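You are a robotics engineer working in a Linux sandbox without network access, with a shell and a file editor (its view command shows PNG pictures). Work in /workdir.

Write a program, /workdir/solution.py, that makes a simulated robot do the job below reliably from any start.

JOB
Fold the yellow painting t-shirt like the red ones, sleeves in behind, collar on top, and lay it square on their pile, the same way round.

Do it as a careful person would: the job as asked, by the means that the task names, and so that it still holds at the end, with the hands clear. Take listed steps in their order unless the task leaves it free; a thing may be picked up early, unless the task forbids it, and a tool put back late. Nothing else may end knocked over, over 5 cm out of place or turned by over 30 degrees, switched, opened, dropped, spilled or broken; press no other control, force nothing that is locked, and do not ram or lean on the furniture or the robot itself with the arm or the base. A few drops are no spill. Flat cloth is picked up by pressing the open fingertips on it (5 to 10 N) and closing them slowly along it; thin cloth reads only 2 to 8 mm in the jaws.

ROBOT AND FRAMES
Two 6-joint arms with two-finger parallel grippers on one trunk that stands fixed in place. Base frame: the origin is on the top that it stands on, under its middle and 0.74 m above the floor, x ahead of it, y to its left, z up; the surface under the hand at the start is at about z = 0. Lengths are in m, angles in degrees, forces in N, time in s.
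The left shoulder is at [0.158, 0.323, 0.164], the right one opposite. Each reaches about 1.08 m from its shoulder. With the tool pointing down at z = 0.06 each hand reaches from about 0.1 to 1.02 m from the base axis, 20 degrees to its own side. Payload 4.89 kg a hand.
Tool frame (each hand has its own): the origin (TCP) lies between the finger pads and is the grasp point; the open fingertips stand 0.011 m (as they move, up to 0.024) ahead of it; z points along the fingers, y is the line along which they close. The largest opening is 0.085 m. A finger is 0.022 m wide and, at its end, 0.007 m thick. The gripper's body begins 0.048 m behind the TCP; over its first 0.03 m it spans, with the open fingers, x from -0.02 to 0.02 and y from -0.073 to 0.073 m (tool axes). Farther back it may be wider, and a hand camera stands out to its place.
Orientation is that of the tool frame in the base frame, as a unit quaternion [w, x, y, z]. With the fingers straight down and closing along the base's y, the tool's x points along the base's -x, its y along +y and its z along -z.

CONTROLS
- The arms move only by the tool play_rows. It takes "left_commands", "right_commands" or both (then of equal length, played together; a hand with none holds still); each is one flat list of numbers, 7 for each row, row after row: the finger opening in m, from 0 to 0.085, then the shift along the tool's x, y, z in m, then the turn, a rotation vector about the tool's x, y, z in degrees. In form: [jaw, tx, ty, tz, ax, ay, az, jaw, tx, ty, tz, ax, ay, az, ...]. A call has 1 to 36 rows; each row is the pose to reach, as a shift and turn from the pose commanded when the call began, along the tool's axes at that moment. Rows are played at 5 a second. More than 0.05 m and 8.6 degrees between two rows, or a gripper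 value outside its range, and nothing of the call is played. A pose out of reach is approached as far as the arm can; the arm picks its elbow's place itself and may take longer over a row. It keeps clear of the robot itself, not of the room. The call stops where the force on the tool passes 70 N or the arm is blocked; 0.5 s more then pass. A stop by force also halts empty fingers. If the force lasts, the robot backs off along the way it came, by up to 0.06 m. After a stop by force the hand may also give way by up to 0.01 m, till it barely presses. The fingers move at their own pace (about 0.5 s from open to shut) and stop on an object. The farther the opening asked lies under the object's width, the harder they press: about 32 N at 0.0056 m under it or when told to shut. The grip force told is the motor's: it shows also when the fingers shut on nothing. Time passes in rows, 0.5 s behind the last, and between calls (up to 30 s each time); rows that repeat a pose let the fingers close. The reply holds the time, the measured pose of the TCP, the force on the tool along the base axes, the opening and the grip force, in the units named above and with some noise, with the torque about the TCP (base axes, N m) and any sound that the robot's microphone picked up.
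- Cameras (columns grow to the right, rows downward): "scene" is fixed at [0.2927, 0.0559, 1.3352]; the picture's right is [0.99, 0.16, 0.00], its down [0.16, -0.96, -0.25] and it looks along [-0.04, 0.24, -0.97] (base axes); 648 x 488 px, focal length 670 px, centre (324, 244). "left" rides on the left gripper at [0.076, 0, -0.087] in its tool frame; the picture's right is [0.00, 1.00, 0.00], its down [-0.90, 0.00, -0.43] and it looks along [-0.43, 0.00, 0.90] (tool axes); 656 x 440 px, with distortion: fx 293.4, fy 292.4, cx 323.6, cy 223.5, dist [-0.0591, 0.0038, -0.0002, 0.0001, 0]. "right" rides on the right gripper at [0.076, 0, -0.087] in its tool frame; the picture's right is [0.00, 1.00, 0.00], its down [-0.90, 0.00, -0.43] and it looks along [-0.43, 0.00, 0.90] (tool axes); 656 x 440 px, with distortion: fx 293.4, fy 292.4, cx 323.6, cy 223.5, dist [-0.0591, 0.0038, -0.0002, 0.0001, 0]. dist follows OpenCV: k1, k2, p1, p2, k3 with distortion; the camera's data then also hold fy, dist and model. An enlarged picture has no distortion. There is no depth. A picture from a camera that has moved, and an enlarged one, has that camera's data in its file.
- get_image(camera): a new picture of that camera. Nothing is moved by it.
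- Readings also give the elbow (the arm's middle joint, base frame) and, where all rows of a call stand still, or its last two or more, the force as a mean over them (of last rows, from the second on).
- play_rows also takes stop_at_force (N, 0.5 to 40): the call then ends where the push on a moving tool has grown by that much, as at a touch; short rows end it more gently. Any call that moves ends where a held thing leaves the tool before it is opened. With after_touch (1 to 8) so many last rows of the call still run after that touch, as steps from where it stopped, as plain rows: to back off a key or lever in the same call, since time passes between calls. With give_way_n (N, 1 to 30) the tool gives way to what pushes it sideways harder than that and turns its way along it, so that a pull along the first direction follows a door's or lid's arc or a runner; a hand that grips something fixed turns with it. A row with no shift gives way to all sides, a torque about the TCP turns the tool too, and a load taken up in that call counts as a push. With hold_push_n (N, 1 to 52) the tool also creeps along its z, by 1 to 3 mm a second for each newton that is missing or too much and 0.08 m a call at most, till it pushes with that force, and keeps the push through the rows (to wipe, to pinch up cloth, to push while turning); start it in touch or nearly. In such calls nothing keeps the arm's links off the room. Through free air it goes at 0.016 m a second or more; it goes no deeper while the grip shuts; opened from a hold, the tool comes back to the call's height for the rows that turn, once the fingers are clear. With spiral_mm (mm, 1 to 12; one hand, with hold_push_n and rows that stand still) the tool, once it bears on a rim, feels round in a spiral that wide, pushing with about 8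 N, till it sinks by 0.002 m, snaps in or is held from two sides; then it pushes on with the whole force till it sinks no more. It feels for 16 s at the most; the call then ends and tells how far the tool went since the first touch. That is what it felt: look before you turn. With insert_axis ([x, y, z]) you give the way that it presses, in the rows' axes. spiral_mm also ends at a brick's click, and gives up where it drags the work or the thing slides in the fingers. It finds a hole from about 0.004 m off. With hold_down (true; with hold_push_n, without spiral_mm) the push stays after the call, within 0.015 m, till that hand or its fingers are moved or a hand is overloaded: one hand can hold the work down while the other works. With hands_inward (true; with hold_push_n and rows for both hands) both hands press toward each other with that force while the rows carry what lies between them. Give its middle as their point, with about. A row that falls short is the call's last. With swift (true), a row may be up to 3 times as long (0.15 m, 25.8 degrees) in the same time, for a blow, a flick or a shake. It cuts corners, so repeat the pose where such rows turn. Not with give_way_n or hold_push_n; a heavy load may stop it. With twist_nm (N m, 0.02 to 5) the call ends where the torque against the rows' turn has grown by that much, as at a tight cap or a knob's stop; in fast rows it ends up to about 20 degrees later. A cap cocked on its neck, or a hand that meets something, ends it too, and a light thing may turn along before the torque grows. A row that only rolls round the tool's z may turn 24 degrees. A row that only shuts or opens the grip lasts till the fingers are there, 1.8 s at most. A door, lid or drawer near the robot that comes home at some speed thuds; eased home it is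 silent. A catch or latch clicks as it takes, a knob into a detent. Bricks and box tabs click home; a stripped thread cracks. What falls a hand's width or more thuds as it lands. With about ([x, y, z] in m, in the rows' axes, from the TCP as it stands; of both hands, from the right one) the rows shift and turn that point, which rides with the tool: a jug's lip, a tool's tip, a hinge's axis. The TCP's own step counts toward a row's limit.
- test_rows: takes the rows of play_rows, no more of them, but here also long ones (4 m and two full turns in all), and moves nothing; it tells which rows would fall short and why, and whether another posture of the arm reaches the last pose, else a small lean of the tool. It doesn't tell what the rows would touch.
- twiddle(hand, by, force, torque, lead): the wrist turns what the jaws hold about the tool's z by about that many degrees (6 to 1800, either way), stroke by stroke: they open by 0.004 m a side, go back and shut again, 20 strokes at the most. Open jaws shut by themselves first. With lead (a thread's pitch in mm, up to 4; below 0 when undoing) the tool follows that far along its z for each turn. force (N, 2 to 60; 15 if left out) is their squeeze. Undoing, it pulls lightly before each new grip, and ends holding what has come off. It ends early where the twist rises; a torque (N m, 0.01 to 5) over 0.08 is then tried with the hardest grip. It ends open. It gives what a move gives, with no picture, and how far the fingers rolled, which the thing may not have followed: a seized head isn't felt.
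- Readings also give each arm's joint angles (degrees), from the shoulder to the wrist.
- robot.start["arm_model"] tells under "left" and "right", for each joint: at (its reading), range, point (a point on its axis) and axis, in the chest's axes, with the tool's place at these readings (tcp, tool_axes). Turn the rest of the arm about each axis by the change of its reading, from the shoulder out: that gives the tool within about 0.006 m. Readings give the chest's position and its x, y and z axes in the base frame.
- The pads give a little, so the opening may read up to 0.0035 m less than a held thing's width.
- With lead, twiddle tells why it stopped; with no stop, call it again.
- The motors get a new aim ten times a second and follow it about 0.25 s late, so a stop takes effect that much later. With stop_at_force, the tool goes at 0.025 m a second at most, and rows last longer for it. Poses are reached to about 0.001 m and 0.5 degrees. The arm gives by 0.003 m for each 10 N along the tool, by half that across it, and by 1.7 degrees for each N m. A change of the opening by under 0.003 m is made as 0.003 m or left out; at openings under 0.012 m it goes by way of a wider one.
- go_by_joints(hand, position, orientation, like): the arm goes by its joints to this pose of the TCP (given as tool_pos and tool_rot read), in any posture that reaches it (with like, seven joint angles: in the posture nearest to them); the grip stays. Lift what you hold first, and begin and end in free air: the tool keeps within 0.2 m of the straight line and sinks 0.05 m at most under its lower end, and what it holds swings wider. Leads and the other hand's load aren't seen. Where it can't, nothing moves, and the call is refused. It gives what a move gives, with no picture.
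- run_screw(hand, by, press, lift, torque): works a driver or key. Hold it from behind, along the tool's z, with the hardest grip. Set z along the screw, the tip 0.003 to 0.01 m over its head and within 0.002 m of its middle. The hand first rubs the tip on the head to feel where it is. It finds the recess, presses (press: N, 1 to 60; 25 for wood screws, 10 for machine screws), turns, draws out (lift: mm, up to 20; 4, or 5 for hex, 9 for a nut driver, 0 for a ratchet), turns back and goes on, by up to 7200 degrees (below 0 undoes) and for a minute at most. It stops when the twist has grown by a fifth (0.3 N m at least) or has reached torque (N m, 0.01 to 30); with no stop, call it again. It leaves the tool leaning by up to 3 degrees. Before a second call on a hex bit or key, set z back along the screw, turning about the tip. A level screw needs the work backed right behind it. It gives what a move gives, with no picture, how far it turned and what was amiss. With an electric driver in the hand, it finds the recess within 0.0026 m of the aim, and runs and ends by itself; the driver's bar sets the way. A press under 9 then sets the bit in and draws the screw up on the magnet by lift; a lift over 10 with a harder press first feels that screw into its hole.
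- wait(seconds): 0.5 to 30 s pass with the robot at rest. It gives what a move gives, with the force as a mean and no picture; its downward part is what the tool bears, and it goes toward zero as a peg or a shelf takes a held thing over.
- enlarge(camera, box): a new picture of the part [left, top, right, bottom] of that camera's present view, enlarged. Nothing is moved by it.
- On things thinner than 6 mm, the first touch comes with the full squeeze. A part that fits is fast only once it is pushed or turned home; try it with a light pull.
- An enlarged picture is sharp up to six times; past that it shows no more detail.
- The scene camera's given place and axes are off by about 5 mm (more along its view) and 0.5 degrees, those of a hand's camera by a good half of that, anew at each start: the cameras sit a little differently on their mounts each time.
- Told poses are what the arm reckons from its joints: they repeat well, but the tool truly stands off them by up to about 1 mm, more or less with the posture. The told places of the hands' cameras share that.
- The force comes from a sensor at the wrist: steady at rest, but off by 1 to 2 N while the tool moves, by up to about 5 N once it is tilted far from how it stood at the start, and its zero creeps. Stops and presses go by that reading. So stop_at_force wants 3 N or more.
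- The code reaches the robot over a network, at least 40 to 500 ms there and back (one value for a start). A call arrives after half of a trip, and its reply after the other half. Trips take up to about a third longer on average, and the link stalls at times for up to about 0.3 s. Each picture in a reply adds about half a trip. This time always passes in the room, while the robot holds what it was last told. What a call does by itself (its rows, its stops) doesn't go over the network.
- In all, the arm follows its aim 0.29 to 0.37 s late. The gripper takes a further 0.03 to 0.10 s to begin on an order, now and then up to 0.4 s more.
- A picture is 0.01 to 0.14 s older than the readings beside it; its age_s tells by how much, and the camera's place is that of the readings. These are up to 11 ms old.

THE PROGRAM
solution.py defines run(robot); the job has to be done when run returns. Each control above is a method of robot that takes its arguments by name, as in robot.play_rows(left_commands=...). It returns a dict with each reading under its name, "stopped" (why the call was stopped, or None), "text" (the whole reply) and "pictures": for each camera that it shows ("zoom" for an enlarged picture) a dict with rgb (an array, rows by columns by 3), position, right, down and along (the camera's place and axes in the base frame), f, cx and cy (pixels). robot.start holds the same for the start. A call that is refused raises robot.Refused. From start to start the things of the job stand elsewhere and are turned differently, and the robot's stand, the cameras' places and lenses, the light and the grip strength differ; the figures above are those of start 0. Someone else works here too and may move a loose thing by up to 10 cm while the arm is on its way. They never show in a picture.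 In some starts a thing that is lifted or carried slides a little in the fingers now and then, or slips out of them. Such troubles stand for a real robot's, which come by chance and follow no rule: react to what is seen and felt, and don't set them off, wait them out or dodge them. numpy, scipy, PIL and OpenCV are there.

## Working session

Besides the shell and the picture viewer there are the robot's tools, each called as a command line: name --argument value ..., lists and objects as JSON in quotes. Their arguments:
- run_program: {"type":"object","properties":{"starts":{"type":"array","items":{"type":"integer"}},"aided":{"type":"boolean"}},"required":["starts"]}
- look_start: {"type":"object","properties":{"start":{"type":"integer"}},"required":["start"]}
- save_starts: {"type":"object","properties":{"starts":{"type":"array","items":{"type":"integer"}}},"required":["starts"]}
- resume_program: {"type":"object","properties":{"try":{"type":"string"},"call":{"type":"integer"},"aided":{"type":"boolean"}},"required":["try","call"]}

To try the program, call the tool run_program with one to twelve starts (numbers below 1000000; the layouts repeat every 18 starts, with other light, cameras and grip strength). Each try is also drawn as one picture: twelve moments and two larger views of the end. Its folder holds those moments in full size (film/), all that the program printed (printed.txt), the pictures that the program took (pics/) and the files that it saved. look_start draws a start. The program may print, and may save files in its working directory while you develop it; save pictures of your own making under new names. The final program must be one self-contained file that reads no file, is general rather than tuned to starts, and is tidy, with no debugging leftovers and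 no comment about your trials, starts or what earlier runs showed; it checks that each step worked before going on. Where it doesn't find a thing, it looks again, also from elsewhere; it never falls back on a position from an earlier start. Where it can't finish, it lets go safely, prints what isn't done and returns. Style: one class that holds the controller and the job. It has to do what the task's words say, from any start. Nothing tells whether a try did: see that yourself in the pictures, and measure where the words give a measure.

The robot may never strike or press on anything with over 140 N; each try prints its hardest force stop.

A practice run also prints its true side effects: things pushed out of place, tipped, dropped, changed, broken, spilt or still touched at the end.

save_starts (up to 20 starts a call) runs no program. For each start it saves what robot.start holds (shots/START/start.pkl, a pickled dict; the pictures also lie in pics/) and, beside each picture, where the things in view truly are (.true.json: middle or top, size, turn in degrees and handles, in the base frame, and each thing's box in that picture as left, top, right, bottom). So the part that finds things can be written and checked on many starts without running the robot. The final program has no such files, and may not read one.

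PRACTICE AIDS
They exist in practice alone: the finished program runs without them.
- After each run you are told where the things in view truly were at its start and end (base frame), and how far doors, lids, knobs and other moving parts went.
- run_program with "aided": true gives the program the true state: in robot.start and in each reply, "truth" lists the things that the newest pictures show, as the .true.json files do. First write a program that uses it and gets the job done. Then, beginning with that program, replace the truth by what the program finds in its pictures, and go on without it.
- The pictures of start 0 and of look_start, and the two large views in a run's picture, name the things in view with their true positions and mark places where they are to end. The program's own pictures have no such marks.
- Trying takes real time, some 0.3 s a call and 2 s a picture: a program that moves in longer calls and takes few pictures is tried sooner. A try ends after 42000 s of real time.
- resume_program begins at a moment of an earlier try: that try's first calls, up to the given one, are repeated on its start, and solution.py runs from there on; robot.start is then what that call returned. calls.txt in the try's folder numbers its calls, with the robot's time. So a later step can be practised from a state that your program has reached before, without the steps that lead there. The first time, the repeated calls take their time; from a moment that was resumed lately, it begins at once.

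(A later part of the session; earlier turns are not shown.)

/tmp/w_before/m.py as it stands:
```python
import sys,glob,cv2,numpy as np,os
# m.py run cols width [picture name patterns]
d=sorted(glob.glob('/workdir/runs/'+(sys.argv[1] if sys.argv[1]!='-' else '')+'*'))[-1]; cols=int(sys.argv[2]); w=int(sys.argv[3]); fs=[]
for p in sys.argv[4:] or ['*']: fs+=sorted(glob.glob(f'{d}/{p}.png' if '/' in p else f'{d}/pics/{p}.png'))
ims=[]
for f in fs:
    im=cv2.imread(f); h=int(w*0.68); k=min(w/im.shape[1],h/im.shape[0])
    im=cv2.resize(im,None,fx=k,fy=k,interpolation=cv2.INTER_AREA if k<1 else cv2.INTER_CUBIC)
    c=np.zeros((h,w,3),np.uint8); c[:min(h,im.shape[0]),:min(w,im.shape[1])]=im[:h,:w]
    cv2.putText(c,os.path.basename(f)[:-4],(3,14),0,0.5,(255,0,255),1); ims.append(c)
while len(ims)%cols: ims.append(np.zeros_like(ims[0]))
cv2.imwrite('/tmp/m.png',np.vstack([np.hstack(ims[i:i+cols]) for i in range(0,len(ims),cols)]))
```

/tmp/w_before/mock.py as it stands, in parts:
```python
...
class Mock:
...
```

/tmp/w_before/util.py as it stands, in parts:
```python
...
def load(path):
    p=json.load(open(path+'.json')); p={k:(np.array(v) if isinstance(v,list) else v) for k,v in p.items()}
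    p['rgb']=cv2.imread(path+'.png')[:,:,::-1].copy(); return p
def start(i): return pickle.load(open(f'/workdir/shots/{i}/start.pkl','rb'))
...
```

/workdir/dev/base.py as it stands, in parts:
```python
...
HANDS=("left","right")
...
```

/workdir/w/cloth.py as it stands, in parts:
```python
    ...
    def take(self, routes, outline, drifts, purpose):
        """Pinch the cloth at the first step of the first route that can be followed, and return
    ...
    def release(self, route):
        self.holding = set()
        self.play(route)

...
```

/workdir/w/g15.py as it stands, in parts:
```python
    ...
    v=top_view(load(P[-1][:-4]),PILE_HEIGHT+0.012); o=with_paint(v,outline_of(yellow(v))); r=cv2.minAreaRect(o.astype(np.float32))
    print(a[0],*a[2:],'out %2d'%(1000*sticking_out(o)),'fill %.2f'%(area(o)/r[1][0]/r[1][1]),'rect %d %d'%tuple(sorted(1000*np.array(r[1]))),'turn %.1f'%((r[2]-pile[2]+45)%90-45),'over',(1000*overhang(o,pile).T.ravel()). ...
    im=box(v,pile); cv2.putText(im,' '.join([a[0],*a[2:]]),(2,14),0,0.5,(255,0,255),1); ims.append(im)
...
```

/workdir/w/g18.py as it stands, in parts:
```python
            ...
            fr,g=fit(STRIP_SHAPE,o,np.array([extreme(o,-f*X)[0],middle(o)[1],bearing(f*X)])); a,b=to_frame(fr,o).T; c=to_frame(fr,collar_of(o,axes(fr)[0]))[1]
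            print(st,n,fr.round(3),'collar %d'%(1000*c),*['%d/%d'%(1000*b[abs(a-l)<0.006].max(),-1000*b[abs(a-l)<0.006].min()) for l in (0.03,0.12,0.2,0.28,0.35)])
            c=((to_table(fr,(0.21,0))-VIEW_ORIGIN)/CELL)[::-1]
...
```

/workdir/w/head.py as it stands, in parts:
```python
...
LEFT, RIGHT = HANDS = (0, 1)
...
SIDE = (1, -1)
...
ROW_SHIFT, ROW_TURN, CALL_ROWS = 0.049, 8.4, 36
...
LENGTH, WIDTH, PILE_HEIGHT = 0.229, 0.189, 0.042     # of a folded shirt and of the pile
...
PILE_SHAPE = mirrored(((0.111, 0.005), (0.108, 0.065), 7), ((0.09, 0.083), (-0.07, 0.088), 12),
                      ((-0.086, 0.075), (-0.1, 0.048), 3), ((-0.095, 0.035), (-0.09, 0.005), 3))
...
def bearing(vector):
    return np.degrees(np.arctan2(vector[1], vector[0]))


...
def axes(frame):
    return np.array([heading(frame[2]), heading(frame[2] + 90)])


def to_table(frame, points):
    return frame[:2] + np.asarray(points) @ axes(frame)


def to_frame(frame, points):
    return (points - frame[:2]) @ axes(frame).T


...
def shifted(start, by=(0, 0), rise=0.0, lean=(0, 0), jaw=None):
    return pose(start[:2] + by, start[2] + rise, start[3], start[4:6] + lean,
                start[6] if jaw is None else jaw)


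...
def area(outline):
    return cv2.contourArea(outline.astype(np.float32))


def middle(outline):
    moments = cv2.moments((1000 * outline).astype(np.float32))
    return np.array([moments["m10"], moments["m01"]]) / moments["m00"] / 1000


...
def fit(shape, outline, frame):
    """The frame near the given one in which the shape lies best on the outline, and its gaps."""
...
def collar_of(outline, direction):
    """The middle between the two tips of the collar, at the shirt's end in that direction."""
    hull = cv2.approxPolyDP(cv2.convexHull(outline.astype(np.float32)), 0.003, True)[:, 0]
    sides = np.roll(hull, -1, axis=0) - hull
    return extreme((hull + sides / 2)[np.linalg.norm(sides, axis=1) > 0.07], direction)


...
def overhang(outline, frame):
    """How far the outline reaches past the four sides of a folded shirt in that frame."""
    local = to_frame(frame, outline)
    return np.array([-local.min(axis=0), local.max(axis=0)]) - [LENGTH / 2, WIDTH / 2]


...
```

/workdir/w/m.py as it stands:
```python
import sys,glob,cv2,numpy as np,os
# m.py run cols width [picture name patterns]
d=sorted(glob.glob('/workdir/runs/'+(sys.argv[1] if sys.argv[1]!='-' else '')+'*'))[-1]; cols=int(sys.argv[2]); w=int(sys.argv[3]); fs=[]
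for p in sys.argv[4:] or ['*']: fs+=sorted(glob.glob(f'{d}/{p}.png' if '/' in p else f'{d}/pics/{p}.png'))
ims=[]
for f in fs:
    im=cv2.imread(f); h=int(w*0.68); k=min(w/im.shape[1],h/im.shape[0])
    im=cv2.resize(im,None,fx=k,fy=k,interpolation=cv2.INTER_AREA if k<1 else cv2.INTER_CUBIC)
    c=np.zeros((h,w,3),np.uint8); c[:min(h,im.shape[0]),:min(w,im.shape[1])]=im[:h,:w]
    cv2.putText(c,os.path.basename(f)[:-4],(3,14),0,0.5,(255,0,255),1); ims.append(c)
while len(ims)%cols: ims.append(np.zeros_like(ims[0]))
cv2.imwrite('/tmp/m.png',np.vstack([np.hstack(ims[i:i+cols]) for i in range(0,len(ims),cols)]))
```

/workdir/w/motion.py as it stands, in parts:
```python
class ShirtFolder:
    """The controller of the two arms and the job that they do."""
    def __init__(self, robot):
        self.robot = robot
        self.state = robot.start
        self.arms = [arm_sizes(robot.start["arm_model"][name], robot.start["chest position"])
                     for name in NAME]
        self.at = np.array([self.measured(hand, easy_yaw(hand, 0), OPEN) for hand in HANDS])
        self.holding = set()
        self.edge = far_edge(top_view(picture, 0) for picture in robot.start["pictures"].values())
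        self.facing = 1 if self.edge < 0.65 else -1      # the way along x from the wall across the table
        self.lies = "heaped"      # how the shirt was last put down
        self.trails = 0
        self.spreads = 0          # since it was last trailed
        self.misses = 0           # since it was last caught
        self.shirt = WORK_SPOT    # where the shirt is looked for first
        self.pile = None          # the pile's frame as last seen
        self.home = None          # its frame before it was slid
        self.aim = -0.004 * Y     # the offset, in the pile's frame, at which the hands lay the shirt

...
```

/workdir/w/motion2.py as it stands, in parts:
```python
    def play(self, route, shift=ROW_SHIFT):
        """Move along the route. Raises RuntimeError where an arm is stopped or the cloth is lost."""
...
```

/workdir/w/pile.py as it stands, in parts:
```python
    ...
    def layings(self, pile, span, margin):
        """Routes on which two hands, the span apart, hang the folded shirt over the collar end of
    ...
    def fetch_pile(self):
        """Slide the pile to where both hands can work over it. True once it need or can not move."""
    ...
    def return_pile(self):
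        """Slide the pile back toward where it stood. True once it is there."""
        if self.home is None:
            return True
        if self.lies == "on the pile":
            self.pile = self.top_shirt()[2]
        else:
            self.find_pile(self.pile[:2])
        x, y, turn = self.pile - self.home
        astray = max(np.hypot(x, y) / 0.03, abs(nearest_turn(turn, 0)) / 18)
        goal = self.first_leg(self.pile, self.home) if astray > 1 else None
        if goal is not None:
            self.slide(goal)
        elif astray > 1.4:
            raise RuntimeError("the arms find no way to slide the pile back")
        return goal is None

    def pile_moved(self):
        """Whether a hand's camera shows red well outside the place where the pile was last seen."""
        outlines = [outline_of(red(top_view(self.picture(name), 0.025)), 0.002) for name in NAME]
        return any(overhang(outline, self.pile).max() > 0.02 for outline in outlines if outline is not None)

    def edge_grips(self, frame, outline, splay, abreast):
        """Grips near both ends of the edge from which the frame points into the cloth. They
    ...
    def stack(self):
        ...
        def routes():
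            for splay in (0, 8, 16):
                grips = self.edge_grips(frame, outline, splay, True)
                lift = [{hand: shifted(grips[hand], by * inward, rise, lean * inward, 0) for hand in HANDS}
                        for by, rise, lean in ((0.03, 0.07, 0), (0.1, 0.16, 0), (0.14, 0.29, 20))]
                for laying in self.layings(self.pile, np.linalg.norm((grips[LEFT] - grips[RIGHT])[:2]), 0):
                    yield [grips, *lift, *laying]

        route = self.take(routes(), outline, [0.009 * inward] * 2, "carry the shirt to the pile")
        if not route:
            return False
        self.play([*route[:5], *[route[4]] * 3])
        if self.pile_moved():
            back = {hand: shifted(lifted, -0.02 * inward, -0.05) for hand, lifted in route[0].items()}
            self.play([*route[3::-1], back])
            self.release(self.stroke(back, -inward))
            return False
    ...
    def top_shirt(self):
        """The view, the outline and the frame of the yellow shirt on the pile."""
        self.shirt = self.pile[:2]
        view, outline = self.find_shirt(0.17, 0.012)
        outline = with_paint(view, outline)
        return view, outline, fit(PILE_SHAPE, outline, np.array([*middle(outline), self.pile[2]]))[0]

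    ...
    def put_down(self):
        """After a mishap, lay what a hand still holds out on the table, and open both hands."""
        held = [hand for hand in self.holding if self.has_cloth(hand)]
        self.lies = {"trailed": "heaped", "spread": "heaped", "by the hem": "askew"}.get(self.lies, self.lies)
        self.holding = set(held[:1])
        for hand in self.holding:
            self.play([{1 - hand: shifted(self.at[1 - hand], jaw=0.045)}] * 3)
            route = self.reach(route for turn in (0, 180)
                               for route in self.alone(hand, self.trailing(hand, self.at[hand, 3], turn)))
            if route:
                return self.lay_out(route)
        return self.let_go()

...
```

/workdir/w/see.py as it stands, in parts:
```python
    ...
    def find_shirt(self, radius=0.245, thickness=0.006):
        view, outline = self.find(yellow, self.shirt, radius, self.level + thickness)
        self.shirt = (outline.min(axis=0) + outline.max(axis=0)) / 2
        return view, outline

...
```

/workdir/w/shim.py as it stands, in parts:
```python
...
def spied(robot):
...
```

View /tmp/m.png

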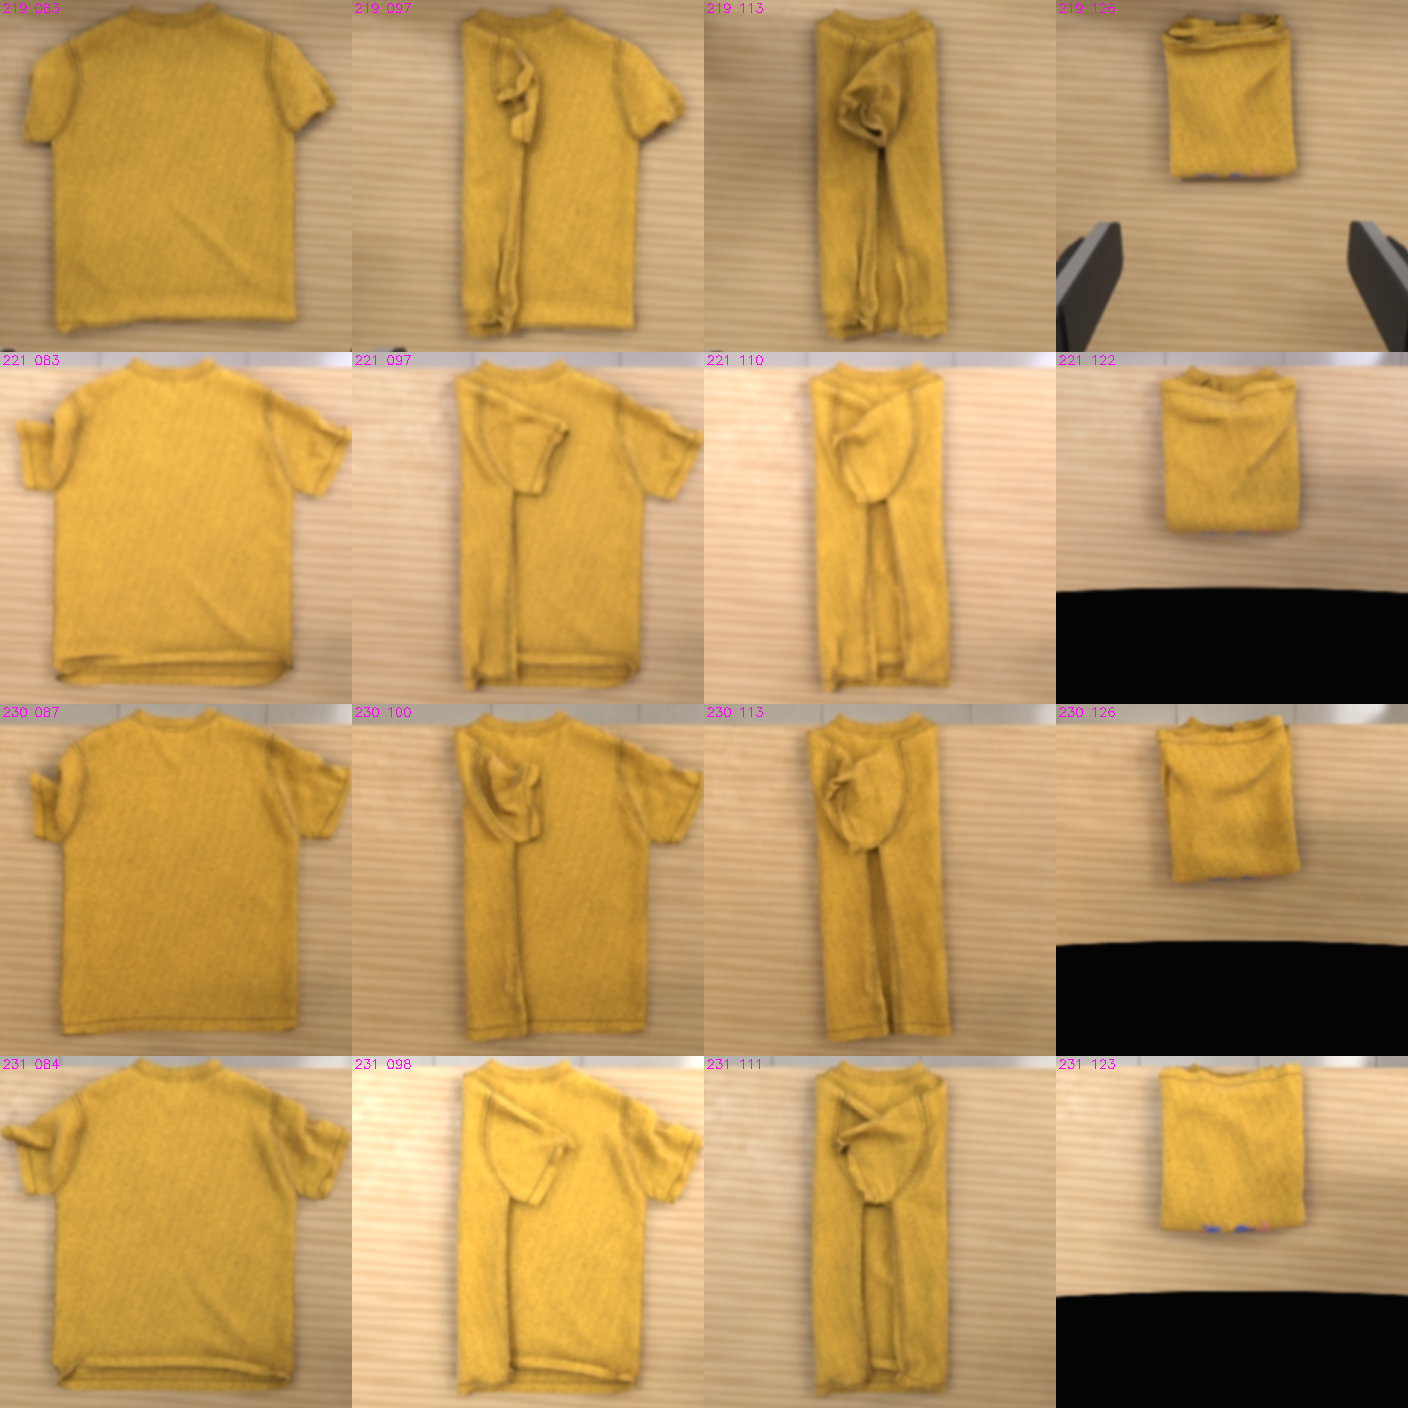

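```bash
cd /workdir/w; mkdir -p old/v3; cp head.py motion.py motion2.py see.py cloth.py pile.py old/v3/; cat > x11_body.py <<'E'
def stack_x(self):
    outline = self.find_shirt(0.17, 0.012)[1]
    frame, gaps = fit(PILE_SHAPE, outline, np.array([*middle(outline), bearing(-self.facing * X)]))
    any(self.fetch_pile() for _ in range(3))
    frame = np.array([*to_table(frame, (LENGTH / 2, 0)), frame[2] + 180])
    inward, across = axes(frame)
    def routes():
        upright = self.edge_grips(frame, outline, 0, True)
        upright = {h: shifted(g, OPT.get('wide', 0) * SIDE[h] * self.facing * across + OPT.get('deep', 0) * inward, jaw=OPT.get('jaw', 0.047)) for h, g in upright.items()}
        for laying in self.layings(self.pile, np.linalg.norm((upright[LEFT] - upright[RIGHT])[:2]) + OPT.get('stretch', 0), 0):
          for splay in OPT.get('splay', (0, 8, 16)):
            grips = {hand: shifted(grip, lean=(OPT.get('share', 0) * (laying[0][hand][4:6] @ axes(self.pile)[1]) + splay * SIDE[hand] * self.facing) * across) for hand, grip in upright.items()}
            lift = [{hand: shifted(grips[hand], by * inward, rise, lean * inward, 0) for hand in HANDS}
                    for by, rise, lean in ((0.03, 0.07, 0), (0.1, 0.16, 0), (0.14, 0.29, 20))]
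            self.last = grips, laying[1]
            yield [grips, *lift, *laying]
    route = self.take(routes(), outline, [0.009 * inward] * 2, "carry the shirt to the pile")
    print(*self.last, sep='\n')
    if OPT.get('watch'):
        self.play(route[:3]); self.pile_moved(); self.play(route[3:5])
    else: self.play([*route[:5], *[route[4]] * OPT.get('pause', 3)], OPT.get('carry', ROW_SHIFT))
    if OPT.get('pause', 3): self.pile_moved()
    self.play(route[5:9], OPT.get('speed', 0.025))
    self.release(route[9:])
    self.lies = "on the pile"
    view, o, _ = self.top_shirt(); a, b = to_frame(self.pile, o).T; r = cv2.minAreaRect(o.astype(np.float32))
    print(OPT, (1000 * overhang(o, self.pile).T.ravel()).round(), 'fill %.2f' % (area(o) / r[1][0] / r[1][1]), 'collar %d' % (1000 * to_frame(self.pile, collar_of(o, -axes(self.pile)[0]))[1]),
          *['%d/%d' % (1000 * b[abs(a - l) < 0.006].max(), -1000 * b[abs(a - l) < 0.006].min()) for l in (0.09, 0.04, -0.01, -0.06)])
def run(robot):
    robot.start['pictures'] = pickle.load(open('/workdir/shots/%d/start.pkl' % LAYOUT, 'rb'))['pictures']
    spy, s = spied(robot); s.pile = np.array(PILE); s.lies = 'by the hem'; s.shirt = np.array(SHIRT)
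    for h in HANDS: s.at[h, 6] = 0.03
    stack_x(s)
E
cat > ex.sh <<'E'
#!/bin/bash
# ex.sh start 'opts'
cd /workdir/w
case $1 in
230) H='LAYOUT=14; PILE=(0.324,0.462,27); SHIRT=(0.41,0.005)';;
221) H='LAYOUT=5; PILE=(0.32,0.385,6); SHIRT=(0.445,0.0)';;
231) H='LAYOUT=15; PILE=(0.37,0.43,26); SHIRT=(0.445,0.0)';;
esac
(echo "$H"; echo "OPT=dict($2)"; cat x11_body.py) > x11.py; ./mk.sh x11.py
E
chmod +x ex.sh; ./ex.sh 230 'share=1'
```

```text
(no output)
```

resume_program --try "037_start230" --call 100

```text
start 230: the program ran to its end; ended at 229 s after 21 calls; force stops 0; side effects: none; picture: runs/038_start230/film.png
truly, at the start (base frame, m): painting t-shirt middle [0.158, 0.15, 0.026], its own corners (two of the hem, then the upper outer ends) [[0.139, 0.151, 0.001], [0.189, 0.107, 0.001], [0.222, 0.079, 0.005], [0.072, 0.199, 0.001]], the middle of its top edge [0.195, 0.041, 0.001], 24% lying open; teal box left front ear middle [0.42, 0.622, 0.002], turned to -0.0 degrees (shut 90.0, open 0.0); folded red t-shirt middle [0.324, 0.462, 0.031], turned 117.0 degrees; teal box left side middle [0.332, 0.622, 0.002], turned to 0.0 degrees (shut 90.0, open 0.0); teal box inner wall middle [0.467, 0.745, 0.002], turned to 0.0 degrees (shut 90.0, open 0.0); teal box wall top middle [0.443, 0.745, 0.002], turned to -0.0 degrees (shut 90.0, open 0.0); folded red t-shirt middle [0.317, 0.457, 0.01], turned 114.0 degrees; teal box front wall middle [0.418, 0.745, 0.002], turned to -0.0 degrees (shut 90.0, open 0.0); teal box middle [0.332, 0.745, 0.002], turned 90.0 degrees; teal box left back ear middle [0.247, 0.622, 0.002], turned to 0.0 degrees (shut 90.0, open 0.0); teal box back wall middle [0.246, 0.745, 0.002], turned to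 -0.0 degrees (shut 90.0, open 0.0); teal box right front ear middle [0.42, 0.868, 0.002], turned to -0.0 degrees (shut 90.0, open 0.0); teal box left lid wing middle [0.163, 0.632, 0.002], turned to 0.0 degrees (shut 90.0, open 0.0); teal box right side middle [0.332, 0.868, 0.002], turned to 0.0 degrees (shut 90.0, open 0.0)
truly, at the end (base frame, m): painting t-shirt middle [0.328, 0.466, 0.054], its own corners (two of the hem, then the upper outer ends) [[0.27, 0.374, 0.047], [0.241, 0.473, 0.062], [0.278, 0.413, 0.06], [0.259, 0.489, 0.055]], the middle of its top edge [0.229, 0.417, 0.043], 29% lying open; folded red t-shirt middle [0.317, 0.457, 0.01], turned 114.0 degrees; teal box left front ear middle [0.42, 0.622, 0.002], turned to -0.0 degrees (shut 90.0, open 0.0); teal box left side middle [0.332, 0.622, 0.002], turned to 0.0 degrees (shut 90.0, open 0.0); teal box left back ear middle [0.247, 0.622, 0.002], turned to 0.0 degrees (shut 90.0, open 0.0); teal box left lid wing middle [0.163, 0.632, 0.002], turned to 0.0 degrees (shut 90.0, open 0.0); teal box front wall middle [0.418, 0.745, 0.002], turned to -0.0 degrees (shut 90.0, open 0.0); teal box middle [0.332, 0.745, 0.002], turned 90.0 degrees; teal box wall top middle [0.443, 0.745, 0.002], turned to -0.0 degrees (shut 90.0, open 0.0); teal box inner wall middle [0.467, 0.745, 0.002], turned to 0.0 degrees (shut 90.0, open 0.0); teal box back wall middle [0.246, 0.745, 0.002], turned to -0.0 degrees (shut 90.0, open 0.0)
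truly, parts that move: teal box left front ear turns from 90 (shut) to 0 (open) degrees: -0 at the start, -0 to -0 on the way, -0 at the end; teal box left side turns from 90 (shut) to 0 (open) degrees: 0 at the start, 0 to 0 on the way, 0 at the end; teal box inner wall turns from 90 (shut) to 0 (open) degrees: 0 at the start, 0 to 0 on the way, 0 at the end; teal box wall top turns from 90 (shut) to 0 (open) degrees: -0 at the start, -0 to -0 on the way, -0 at the end; teal box front wall turns from 90 (shut) to 0 (open) degrees: -0 at the start, -0 to -0 on the way, -0 at the end; teal box left back ear turns from 90 (shut) to 0 (open) degrees: 0 at the start, 0 to 0 on the way, 0 at the end; teal box back wall turns from 90 (shut) to 0 (open) degrees: -0 at the start, -0 to -0 on the way, -0 at the end; teal box right front ear turns from 90 (shut) to 0 (open) degrees: -0 at the start, -0 to -0 on the way, -0 at the end
{0: array([  0.318,   0.06 ,   0.   , -85.795,   1.32 , -17.952,   0.047]), 1: array([  0.327,  -0.067,   0.   ,  94.205,   2.786, -37.898,   0.047])}
{0: array([  0.187,   0.46 ,   0.277, -62.964,  25.996,  -6.942,   0.   ]), 1: array([  0.245,   0.347,   0.277, 117.036,  35.087, -24.757,   0.   ])}
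{'share': 1} [-4.  4.  0. 11.] fill 0.85 collar 5 79/84 86/83 97/89 105/94
```

```bash
cd /workdir/w; ls ../runs/038_start230/pics | grep png | tr '\n' ' '; ls ../runs/038_start230/film | tr '\n' ' '; grep -E "rows" ../runs/038_start230/log.txt | cut -c1-170; python m.py 038_start230 3 620 '01*' '02*' 'film/08*' 'film/09*'
```

```text
127_left.png 130_left.png 135_left.png 141_left.png 142_right.png 147_left.png 00_0s.png 01_12s.png 02_34s.png 03_64s.png 04_77s.png 05_98s.png 06_111s.png 07_135s.png 08_152s.png 09_174s.png 10_206s.png 11_229s.png [198.9|   5|  2] rows 14 l[0.468 0.005 0.305] F[-0.3, 0.1, -0.5] w0.0853 r[ 0.421 -0.42   0.224] F[0.0, 0.4, -0.1] w0.0305  
[202.2|   8|  5] rows 11 l[0.381 0.462 0.304] F[-0.1, -0.1, -0.3] w0.0853  
[206.3|  12|  9] rows 14 l[0.318 0.052 0.104] F[-0.1, -0.1, 0.0] w0.0473 r[ 0.329 -0.082  0.1  ] F[2.2, 1.7, 1.1] w0.0475  
[207.4|  16| 11] rows 1 l[0.319 0.053 0.063] F[-0.1, 0.4, 0.5] w0.0473 r[ 0.328 -0.082  0.06 ] F[1.7, 2.2, 1.0] w0.0475  
[209.7|  38| 12] rows 4 l[0.32  0.052 0.03 ] F[1.2, 3.7, 13.8] w0.0488 r[ 0.329 -0.082  0.029] F[2.1, 3.7, 10.0] w0.048  
[212.4|  85| 13] rows 7 l[0.327 0.051 0.033] F[-2.6, -2.2, 13.8] w0.0075 r[ 0.337 -0.082  0.031] F[-0.8, 1.1, 11.1] w0.0067  
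[217.5| 155| 14] rows 22 l[0.198 0.458 0.298] F[0.0, -0.9, -0.5] w0.0067 r[0.258 0.337 0.295] F[1.7, 0.7, 0.4] w0.0065  
[221.8| 220| 17] rows 15 l[0.369 0.551 0.082] F[-0.9, -1.1, 2.6] w0.0067 r[0.43  0.432 0.081] F[-0.2, 0.7, 2.5] w0.006  
[223.8| 245| 18] rows 6 l[0.414 0.574 0.132] F[0.4, 0.5, -0.3] w0.03 r[0.475 0.455 0.129] F[0.8, 1.1, 0.6] w0.03  
[228.8| 248| 20] rows 21 l[0.38  0.462 0.305] F[0.4, 0.5, -0.5] w0.0853 r[ 0.42  -0.42   0.225] F[0.1, 0.6, 0.4] w0.03  
```

View /tmp/m.png

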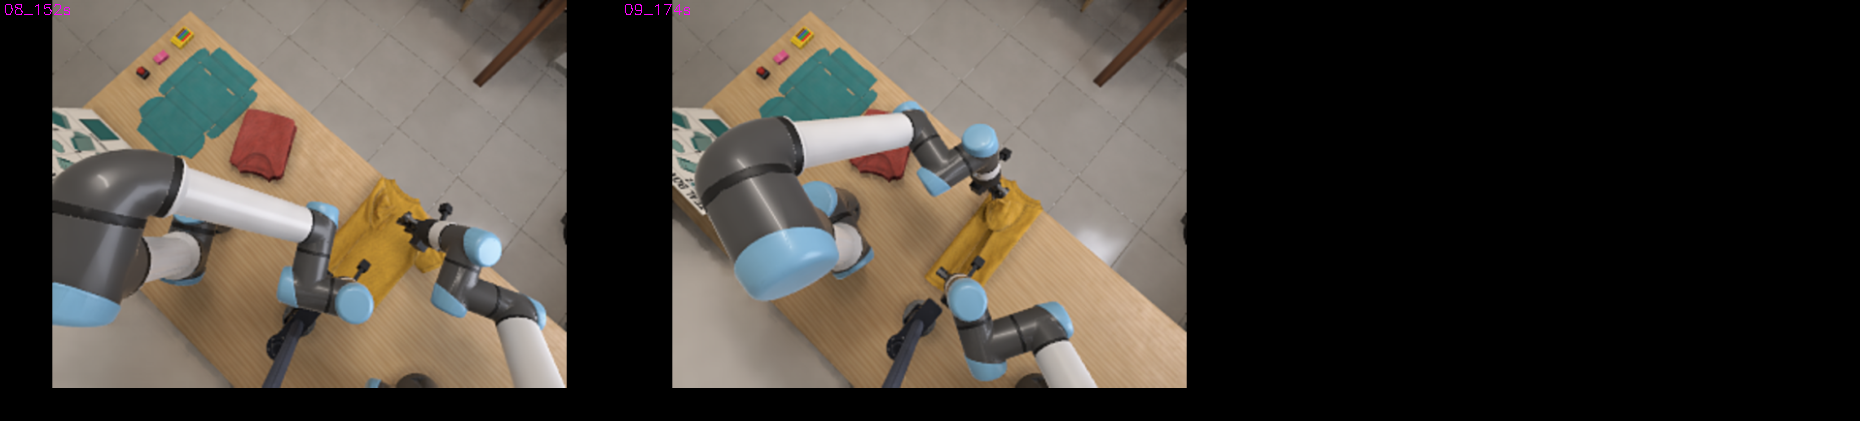

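```bash
cd /workdir/w; ./ex.sh 230 'share=1,splay=(-10,-6,-3,0),pause=0'
```

```text
(no output)
```

resume_program --try "037_start230" --call 100

```text
start 230: the program ran to its end; ended at 228 s after 19 calls; force stops 0; side effects: none; picture: runs/039_start230/film.png
truly, at the start (base frame, m): painting t-shirt middle [0.158, 0.15, 0.026], its own corners (two of the hem, then the upper outer ends) [[0.139, 0.151, 0.001], [0.189, 0.107, 0.001], [0.222, 0.079, 0.005], [0.072, 0.199, 0.001]], the middle of its top edge [0.195, 0.041, 0.001], 24% lying open; teal box left front ear middle [0.42, 0.622, 0.002], turned to -0.0 degrees (shut 90.0, open 0.0); folded red t-shirt middle [0.324, 0.462, 0.031], turned 117.0 degrees; teal box left side middle [0.332, 0.622, 0.002], turned to 0.0 degrees (shut 90.0, open 0.0); teal box inner wall middle [0.467, 0.745, 0.002], turned to 0.0 degrees (shut 90.0, open 0.0); teal box wall top middle [0.443, 0.745, 0.002], turned to -0.0 degrees (shut 90.0, open 0.0); folded red t-shirt middle [0.317, 0.457, 0.01], turned 114.0 degrees; teal box front wall middle [0.418, 0.745, 0.002], turned to -0.0 degrees (shut 90.0, open 0.0); teal box middle [0.332, 0.745, 0.002], turned 90.0 degrees; teal box left back ear middle [0.247, 0.622, 0.002], turned to 0.0 degrees (shut 90.0, open 0.0); teal box back wall middle [0.246, 0.745, 0.002], turned to -0.0 degrees (shut 90.0, open 0.0); teal box right front ear middle [0.42, 0.868, 0.002], turned to -0.0 degrees (shut 90.0, open 0.0); teal box left lid wing middle [0.163, 0.632, 0.002], turned to 0.0 degrees (shut 90.0, open 0.0); teal box right side middle [0.332, 0.868, 0.002], turned to 0.0 degrees (shut 90.0, open 0.0)
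truly, at the end (base frame, m): painting t-shirt middle [0.333, 0.465, 0.055], its own corners (two of the hem, then the upper outer ends) [[0.275, 0.386, 0.046], [0.248, 0.471, 0.058], [0.273, 0.417, 0.061], [0.269, 0.495, 0.061]], the middle of its top edge [0.234, 0.409, 0.043], 27% lying open; folded red t-shirt middle [0.324, 0.462, 0.031], turned 117.0 degrees; folded red t-shirt middle [0.317, 0.457, 0.01], turned 114.0 degrees; teal box left front ear middle [0.42, 0.622, 0.002], turned to -0.0 degrees (shut 90.0, open 0.0); teal box left side middle [0.332, 0.622, 0.002], turned to 0.0 degrees (shut 90.0, open 0.0); teal box left back ear middle [0.247, 0.622, 0.002], turned to 0.0 degrees (shut 90.0, open 0.0); teal box left lid wing middle [0.163, 0.632, 0.002], turned to 0.0 degrees (shut 90.0, open 0.0); teal box front wall middle [0.418, 0.745, 0.002], turned to -0.0 degrees (shut 90.0, open 0.0); teal box middle [0.332, 0.745, 0.002], turned 90.0 degrees; teal box wall top middle [0.443, 0.745, 0.002], turned to -0.0 degrees (shut 90.0, open 0.0); teal box inner wall middle [0.467, 0.745, 0.002], turned to 0.0 degrees (shut 90.0, open 0.0); teal box back wall middle [0.246, 0.745, 0.002], turned to -0.0 degrees (shut 90.0, open 0.0)
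truly, parts that move: teal box left front ear turns from 90 (shut) to 0 (open) degrees: -0 at the start, -0 to -0 on the way, -0 at the end; teal box left side turns from 90 (shut) to 0 (open) degrees: 0 at the start, 0 to 0 on the way, 0 at the end; teal box inner wall turns from 90 (shut) to 0 (open) degrees: 0 at the start, 0 to 0 on the way, 0 at the end; teal box wall top turns from 90 (shut) to 0 (open) degrees: -0 at the start, -0 to -0 on the way, -0 at the end; teal box front wall turns from 90 (shut) to 0 (open) degrees: -0 at the start, -0 to -0 on the way, -0 at the end; teal box left back ear turns from 90 (shut) to 0 (open) degrees: 0 at the start, 0 to 0 on the way, 0 at the end; teal box back wall turns from 90 (shut) to 0 (open) degrees: -0 at the start, -0 to -0 on the way, -0 at the end; teal box right front ear turns from 90 (shut) to 0 (open) degrees: -0 at the start, -0 to -0 on the way, -0 at the end
{0: array([  0.318,   0.06 ,   0.   , -85.795,   2.053, -27.925,   0.047]), 1: array([  0.327,  -0.067,   0.   ,  94.205,   2.053, -27.925,   0.047])}
{0: array([  0.187,   0.46 ,   0.277, -62.813,  26.015,  -6.873,   0.   ]), 1: array([  0.245,   0.347,   0.277, 117.187,  35.152, -24.664,   0.   ])}
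{'share': 1, 'splay': (-10, -6, -3, 0), 'pause': 0} [-3.  6. -1.  1.] fill 0.86 collar -5 79/80 86/84 88/91 95/93
```

```bash
cd /workdir/w; python m.py 038_start230 2 900 '141*' '142*' '147*' '../039_start230/pics/14[4-9]*'
```

```text
(no output)
```

View /tmp/m.png

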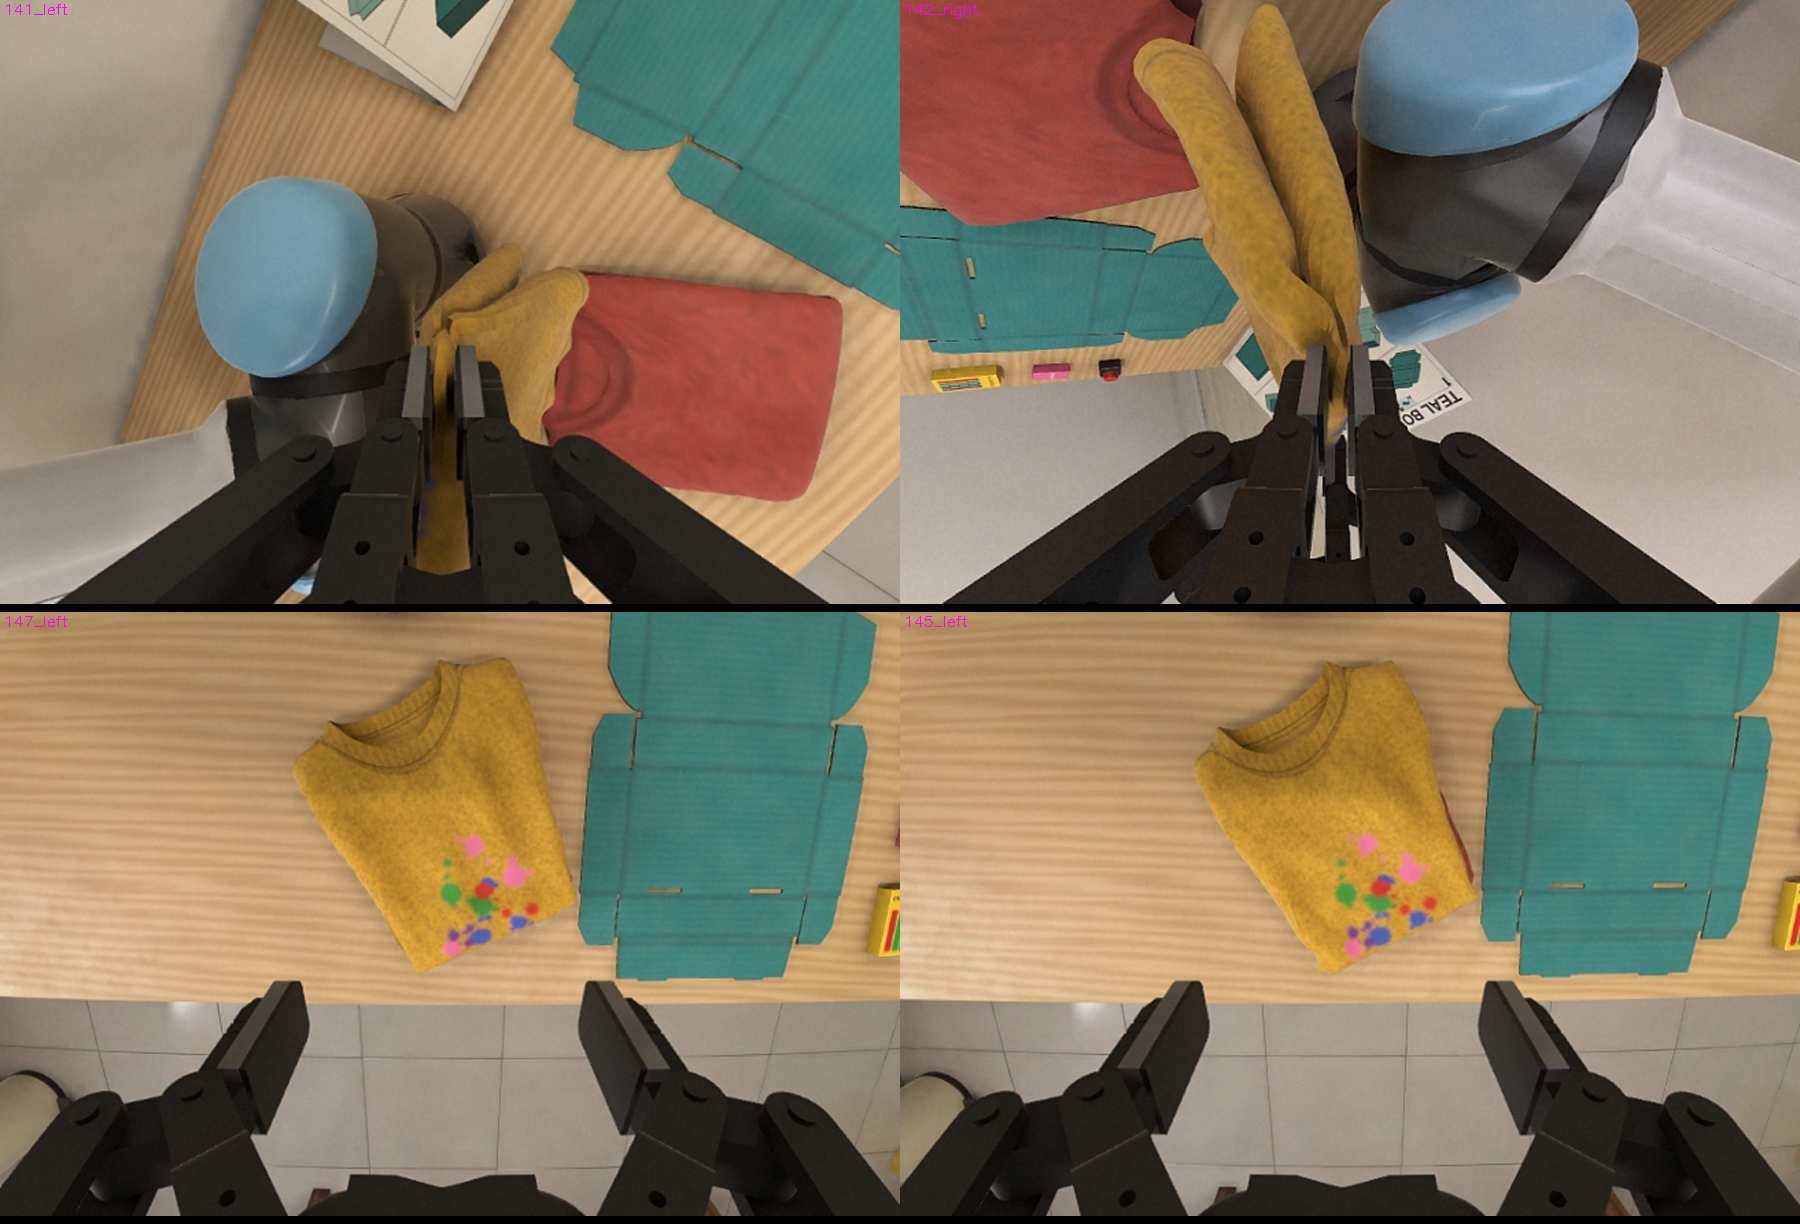

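```bash
cd /workdir/w; ./ex.sh 230 'share=1,splay=(-10,-6,-3,0),pause=3'
```

```text
(no output)
```

resume_program --try "037_start230" --call 100

```text
start 230: the program ran to its end; ended at 229 s after 22 calls; force stops 0; side effects: none; picture: runs/040_start230/film.png
truly, at the start (base frame, m): painting t-shirt middle [0.158, 0.15, 0.026], its own corners (two of the hem, then the upper outer ends) [[0.139, 0.151, 0.001], [0.189, 0.107, 0.001], [0.222, 0.079, 0.005], [0.072, 0.199, 0.001]], the middle of its top edge [0.195, 0.041, 0.001], 24% lying open; teal box left front ear middle [0.42, 0.622, 0.002], turned to -0.0 degrees (shut 90.0, open 0.0); folded red t-shirt middle [0.324, 0.462, 0.031], turned 117.0 degrees; teal box left side middle [0.332, 0.622, 0.002], turned to 0.0 degrees (shut 90.0, open 0.0); teal box inner wall middle [0.467, 0.745, 0.002], turned to 0.0 degrees (shut 90.0, open 0.0); teal box wall top middle [0.443, 0.745, 0.002], turned to -0.0 degrees (shut 90.0, open 0.0); folded red t-shirt middle [0.317, 0.457, 0.01], turned 114.0 degrees; teal box front wall middle [0.418, 0.745, 0.002], turned to -0.0 degrees (shut 90.0, open 0.0); teal box middle [0.332, 0.745, 0.002], turned 90.0 degrees; teal box left back ear middle [0.247, 0.622, 0.002], turned to 0.0 degrees (shut 90.0, open 0.0); teal box back wall middle [0.246, 0.745, 0.002], turned to -0.0 degrees (shut 90.0, open 0.0); teal box right front ear middle [0.42, 0.868, 0.002], turned to -0.0 degrees (shut 90.0, open 0.0); teal box left lid wing middle [0.163, 0.632, 0.002], turned to 0.0 degrees (shut 90.0, open 0.0); teal box right side middle [0.332, 0.868, 0.002], turned to 0.0 degrees (shut 90.0, open 0.0)
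truly, at the end (base frame, m): painting t-shirt middle [0.33, 0.466, 0.056], its own corners (two of the hem, then the upper outer ends) [[0.273, 0.389, 0.046], [0.244, 0.461, 0.049], [0.276, 0.415, 0.062], [0.27, 0.498, 0.06]], the middle of its top edge [0.228, 0.417, 0.043], 27% lying open; folded red t-shirt middle [0.324, 0.462, 0.031], turned 117.0 degrees; folded red t-shirt middle [0.317, 0.457, 0.01], turned 114.0 degrees; teal box left front ear middle [0.42, 0.622, 0.002], turned to -0.0 degrees (shut 90.0, open 0.0); teal box left side middle [0.332, 0.622, 0.002], turned to 0.0 degrees (shut 90.0, open 0.0); teal box left back ear middle [0.247, 0.622, 0.002], turned to 0.0 degrees (shut 90.0, open 0.0); teal box left lid wing middle [0.163, 0.632, 0.002], turned to 0.0 degrees (shut 90.0, open 0.0); teal box front wall middle [0.418, 0.745, 0.002], turned to -0.0 degrees (shut 90.0, open 0.0); teal box middle [0.332, 0.745, 0.002], turned 90.0 degrees; teal box wall top middle [0.443, 0.745, 0.002], turned to -0.0 degrees (shut 90.0, open 0.0); teal box inner wall middle [0.467, 0.745, 0.002], turned to 0.0 degrees (shut 90.0, open 0.0); teal box back wall middle [0.246, 0.745, 0.002], turned to -0.0 degrees (shut 90.0, open 0.0)
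truly, parts that move: teal box left front ear turns from 90 (shut) to 0 (open) degrees: -0 at the start, -0 to -0 on the way, -0 at the end; teal box left side turns from 90 (shut) to 0 (open) degrees: 0 at the start, 0 to 0 on the way, 0 at the end; teal box inner wall turns from 90 (shut) to 0 (open) degrees: 0 at the start, 0 to 0 on the way, 0 at the end; teal box wall top turns from 90 (shut) to 0 (open) degrees: -0 at the start, -0 to -0 on the way, -0 at the end; teal box front wall turns from 90 (shut) to 0 (open) degrees: -0 at the start, -0 to -0 on the way, -0 at the end; teal box left back ear turns from 90 (shut) to 0 (open) degrees: 0 at the start, 0 to 0 on the way, 0 at the end; teal box back wall turns from 90 (shut) to 0 (open) degrees: -0 at the start, -0 to -0 on the way, -0 at the end; teal box right front ear turns from 90 (shut) to 0 (open) degrees: -0 at the start, -0 to -0 on the way, -0 at the end
{0: array([  0.318,   0.06 ,   0.   , -85.828,   2.037, -27.926,   0.047]), 1: array([  0.327,  -0.067,   0.   ,  94.172,   2.037, -27.926,   0.047])}
{0: array([  0.187,   0.461,   0.277, -62.996,  25.992,  -6.956,   0.   ]), 1: array([  0.245,   0.347,   0.277, 117.004,  35.074, -24.776,   0.   ])}
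{'share': 1, 'splay': (-10, -6, -3, 0), 'pause': 3} [-0.  2. -4.  6.] fill 0.85 collar 5 79/78 80/83 92/87 100/89
```

```bash
cd /workdir/w; ./ex.sh 230 'share=1,splay=(-14,-12,-10,-6,-3,0),wide=0.008'
```

```text
(no output)
```

resume_program --try "037_start230" --call 100

```text
start 230: the program ran to its end; ended at 228 s after 21 calls; force stops 0; side effects: none; picture: runs/041_start230/film.png
truly, at the start (base frame, m): painting t-shirt middle [0.158, 0.15, 0.026], its own corners (two of the hem, then the upper outer ends) [[0.139, 0.151, 0.001], [0.189, 0.107, 0.001], [0.222, 0.079, 0.005], [0.072, 0.199, 0.001]], the middle of its top edge [0.195, 0.041, 0.001], 24% lying open; teal box left front ear middle [0.42, 0.622, 0.002], turned to -0.0 degrees (shut 90.0, open 0.0); folded red t-shirt middle [0.324, 0.462, 0.031], turned 117.0 degrees; teal box left side middle [0.332, 0.622, 0.002], turned to 0.0 degrees (shut 90.0, open 0.0); teal box inner wall middle [0.467, 0.745, 0.002], turned to 0.0 degrees (shut 90.0, open 0.0); teal box wall top middle [0.443, 0.745, 0.002], turned to -0.0 degrees (shut 90.0, open 0.0); folded red t-shirt middle [0.317, 0.457, 0.01], turned 114.0 degrees; teal box front wall middle [0.418, 0.745, 0.002], turned to -0.0 degrees (shut 90.0, open 0.0); teal box middle [0.332, 0.745, 0.002], turned 90.0 degrees; teal box left back ear middle [0.247, 0.622, 0.002], turned to 0.0 degrees (shut 90.0, open 0.0); teal box back wall middle [0.246, 0.745, 0.002], turned to -0.0 degrees (shut 90.0, open 0.0); teal box right front ear middle [0.42, 0.868, 0.002], turned to -0.0 degrees (shut 90.0, open 0.0); teal box left lid wing middle [0.163, 0.632, 0.002], turned to 0.0 degrees (shut 90.0, open 0.0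); teal box right side middle [0.332, 0.868, 0.002], turned to 0.0 degrees (shut 90.0, open 0.0)
truly, at the end (base frame, m): painting t-shirt middle [0.329, 0.468, 0.056], its own corners (two of the hem, then the upper outer ends) [[0.264, 0.391, 0.045], [0.237, 0.465, 0.046], [0.269, 0.421, 0.063], [0.264, 0.493, 0.062]], the middle of its top edge [0.231, 0.417, 0.043], 27% lying open; folded red t-shirt middle [0.324, 0.462, 0.031], turned 117.0 degrees; folded red t-shirt middle [0.317, 0.457, 0.01], turned 114.0 degrees; teal box left front ear middle [0.42, 0.622, 0.002], turned to -0.0 degrees (shut 90.0, open 0.0); teal box left side middle [0.332, 0.622, 0.002], turned to 0.0 degrees (shut 90.0, open 0.0); teal box left back ear middle [0.247, 0.622, 0.002], turned to 0.0 degrees (shut 90.0, open 0.0); teal box left lid wing middle [0.163, 0.632, 0.002], turned to 0.0 degrees (shut 90.0, open 0.0); teal box front wall middle [0.418, 0.745, 0.002], turned to -0.0 degrees (shut 90.0, open 0.0); teal box middle [0.332, 0.745, 0.002], turned 90.0 degrees; teal box wall top middle [0.443, 0.745, 0.002], turned to -0.0 degrees (shut 90.0, open 0.0); teal box inner wall middle [0.467, 0.745, 0.002], turned to 0.0 degrees (shut 90.0, open 0.0); teal box back wall middle [0.246, 0.745, 0.002], turned to -0.0 degrees (shut 90.0, open 0.0)
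truly, parts that move: teal box left front ear turns from 90 (shut) to 0 (open) degrees: -0 at the start, -0 to -0 on the way, -0 at the end; teal box left side turns from 90 (shut) to 0 (open) degrees: 0 at the start, 0 to 0 on the way, 0 at the end; teal box inner wall turns from 90 (shut) to 0 (open) degrees: 0 at the start, 0 to 0 on the way, 0 at the end; teal box wall top turns from 90 (shut) to 0 (open) degrees: -0 at the start, -0 to -0 on the way, -0 at the end; teal box front wall turns from 90 (shut) to 0 (open) degrees: -0 at the start, -0 to -0 on the way, -0 at the end; teal box left back ear turns from 90 (shut) to 0 (open) degrees: 0 at the start, 0 to 0 on the way, 0 at the end; teal box back wall turns from 90 (shut) to 0 (open) degrees: -0 at the start, -0 to -0 on the way, -0 at the end; teal box right front ear turns from 90 (shut) to 0 (open) degrees: -0 at the start, -0 to -0 on the way, -0 at the end
{0: array([  0.317,   0.068,   0.   , -85.775,   2.358, -31.913,   0.047]), 1: array([  0.328,  -0.075,   0.   ,  94.225,   1.768, -23.935,   0.047])}
{0: array([  0.183,   0.468,   0.277, -63.675,  25.908,  -7.264,   0.   ]), 1: array([  0.247,   0.34 ,   0.277, 116.325,  34.778, -25.19 ,   0.   ])}
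{'share': 1, 'splay': (-14, -12, -10, -6, -3, 0), 'wide': 0.008} [-5.  6. -3.  7.] fill 0.84 collar 2 80/77 83/81 94/87 101/91
```

```bash
cd /workdir/w; ./ex.sh 230 'share=1,splay=(-10,-7,-4,0),wide=-0.012'; cat > t21.py <<'E'
from h1 import *
from mock import Mock
s=ShirtFolder(Mock(14,[]))
for span in (0.127,0.11,0.103,0.095,0.085): print(span,len(list(s.layings(np.array([0.324,0.462,27]),span,0))))
E
python t21.py
```

```text
0.127 12
0.11 12
0.103 12
0.095 8
0.085 10
```

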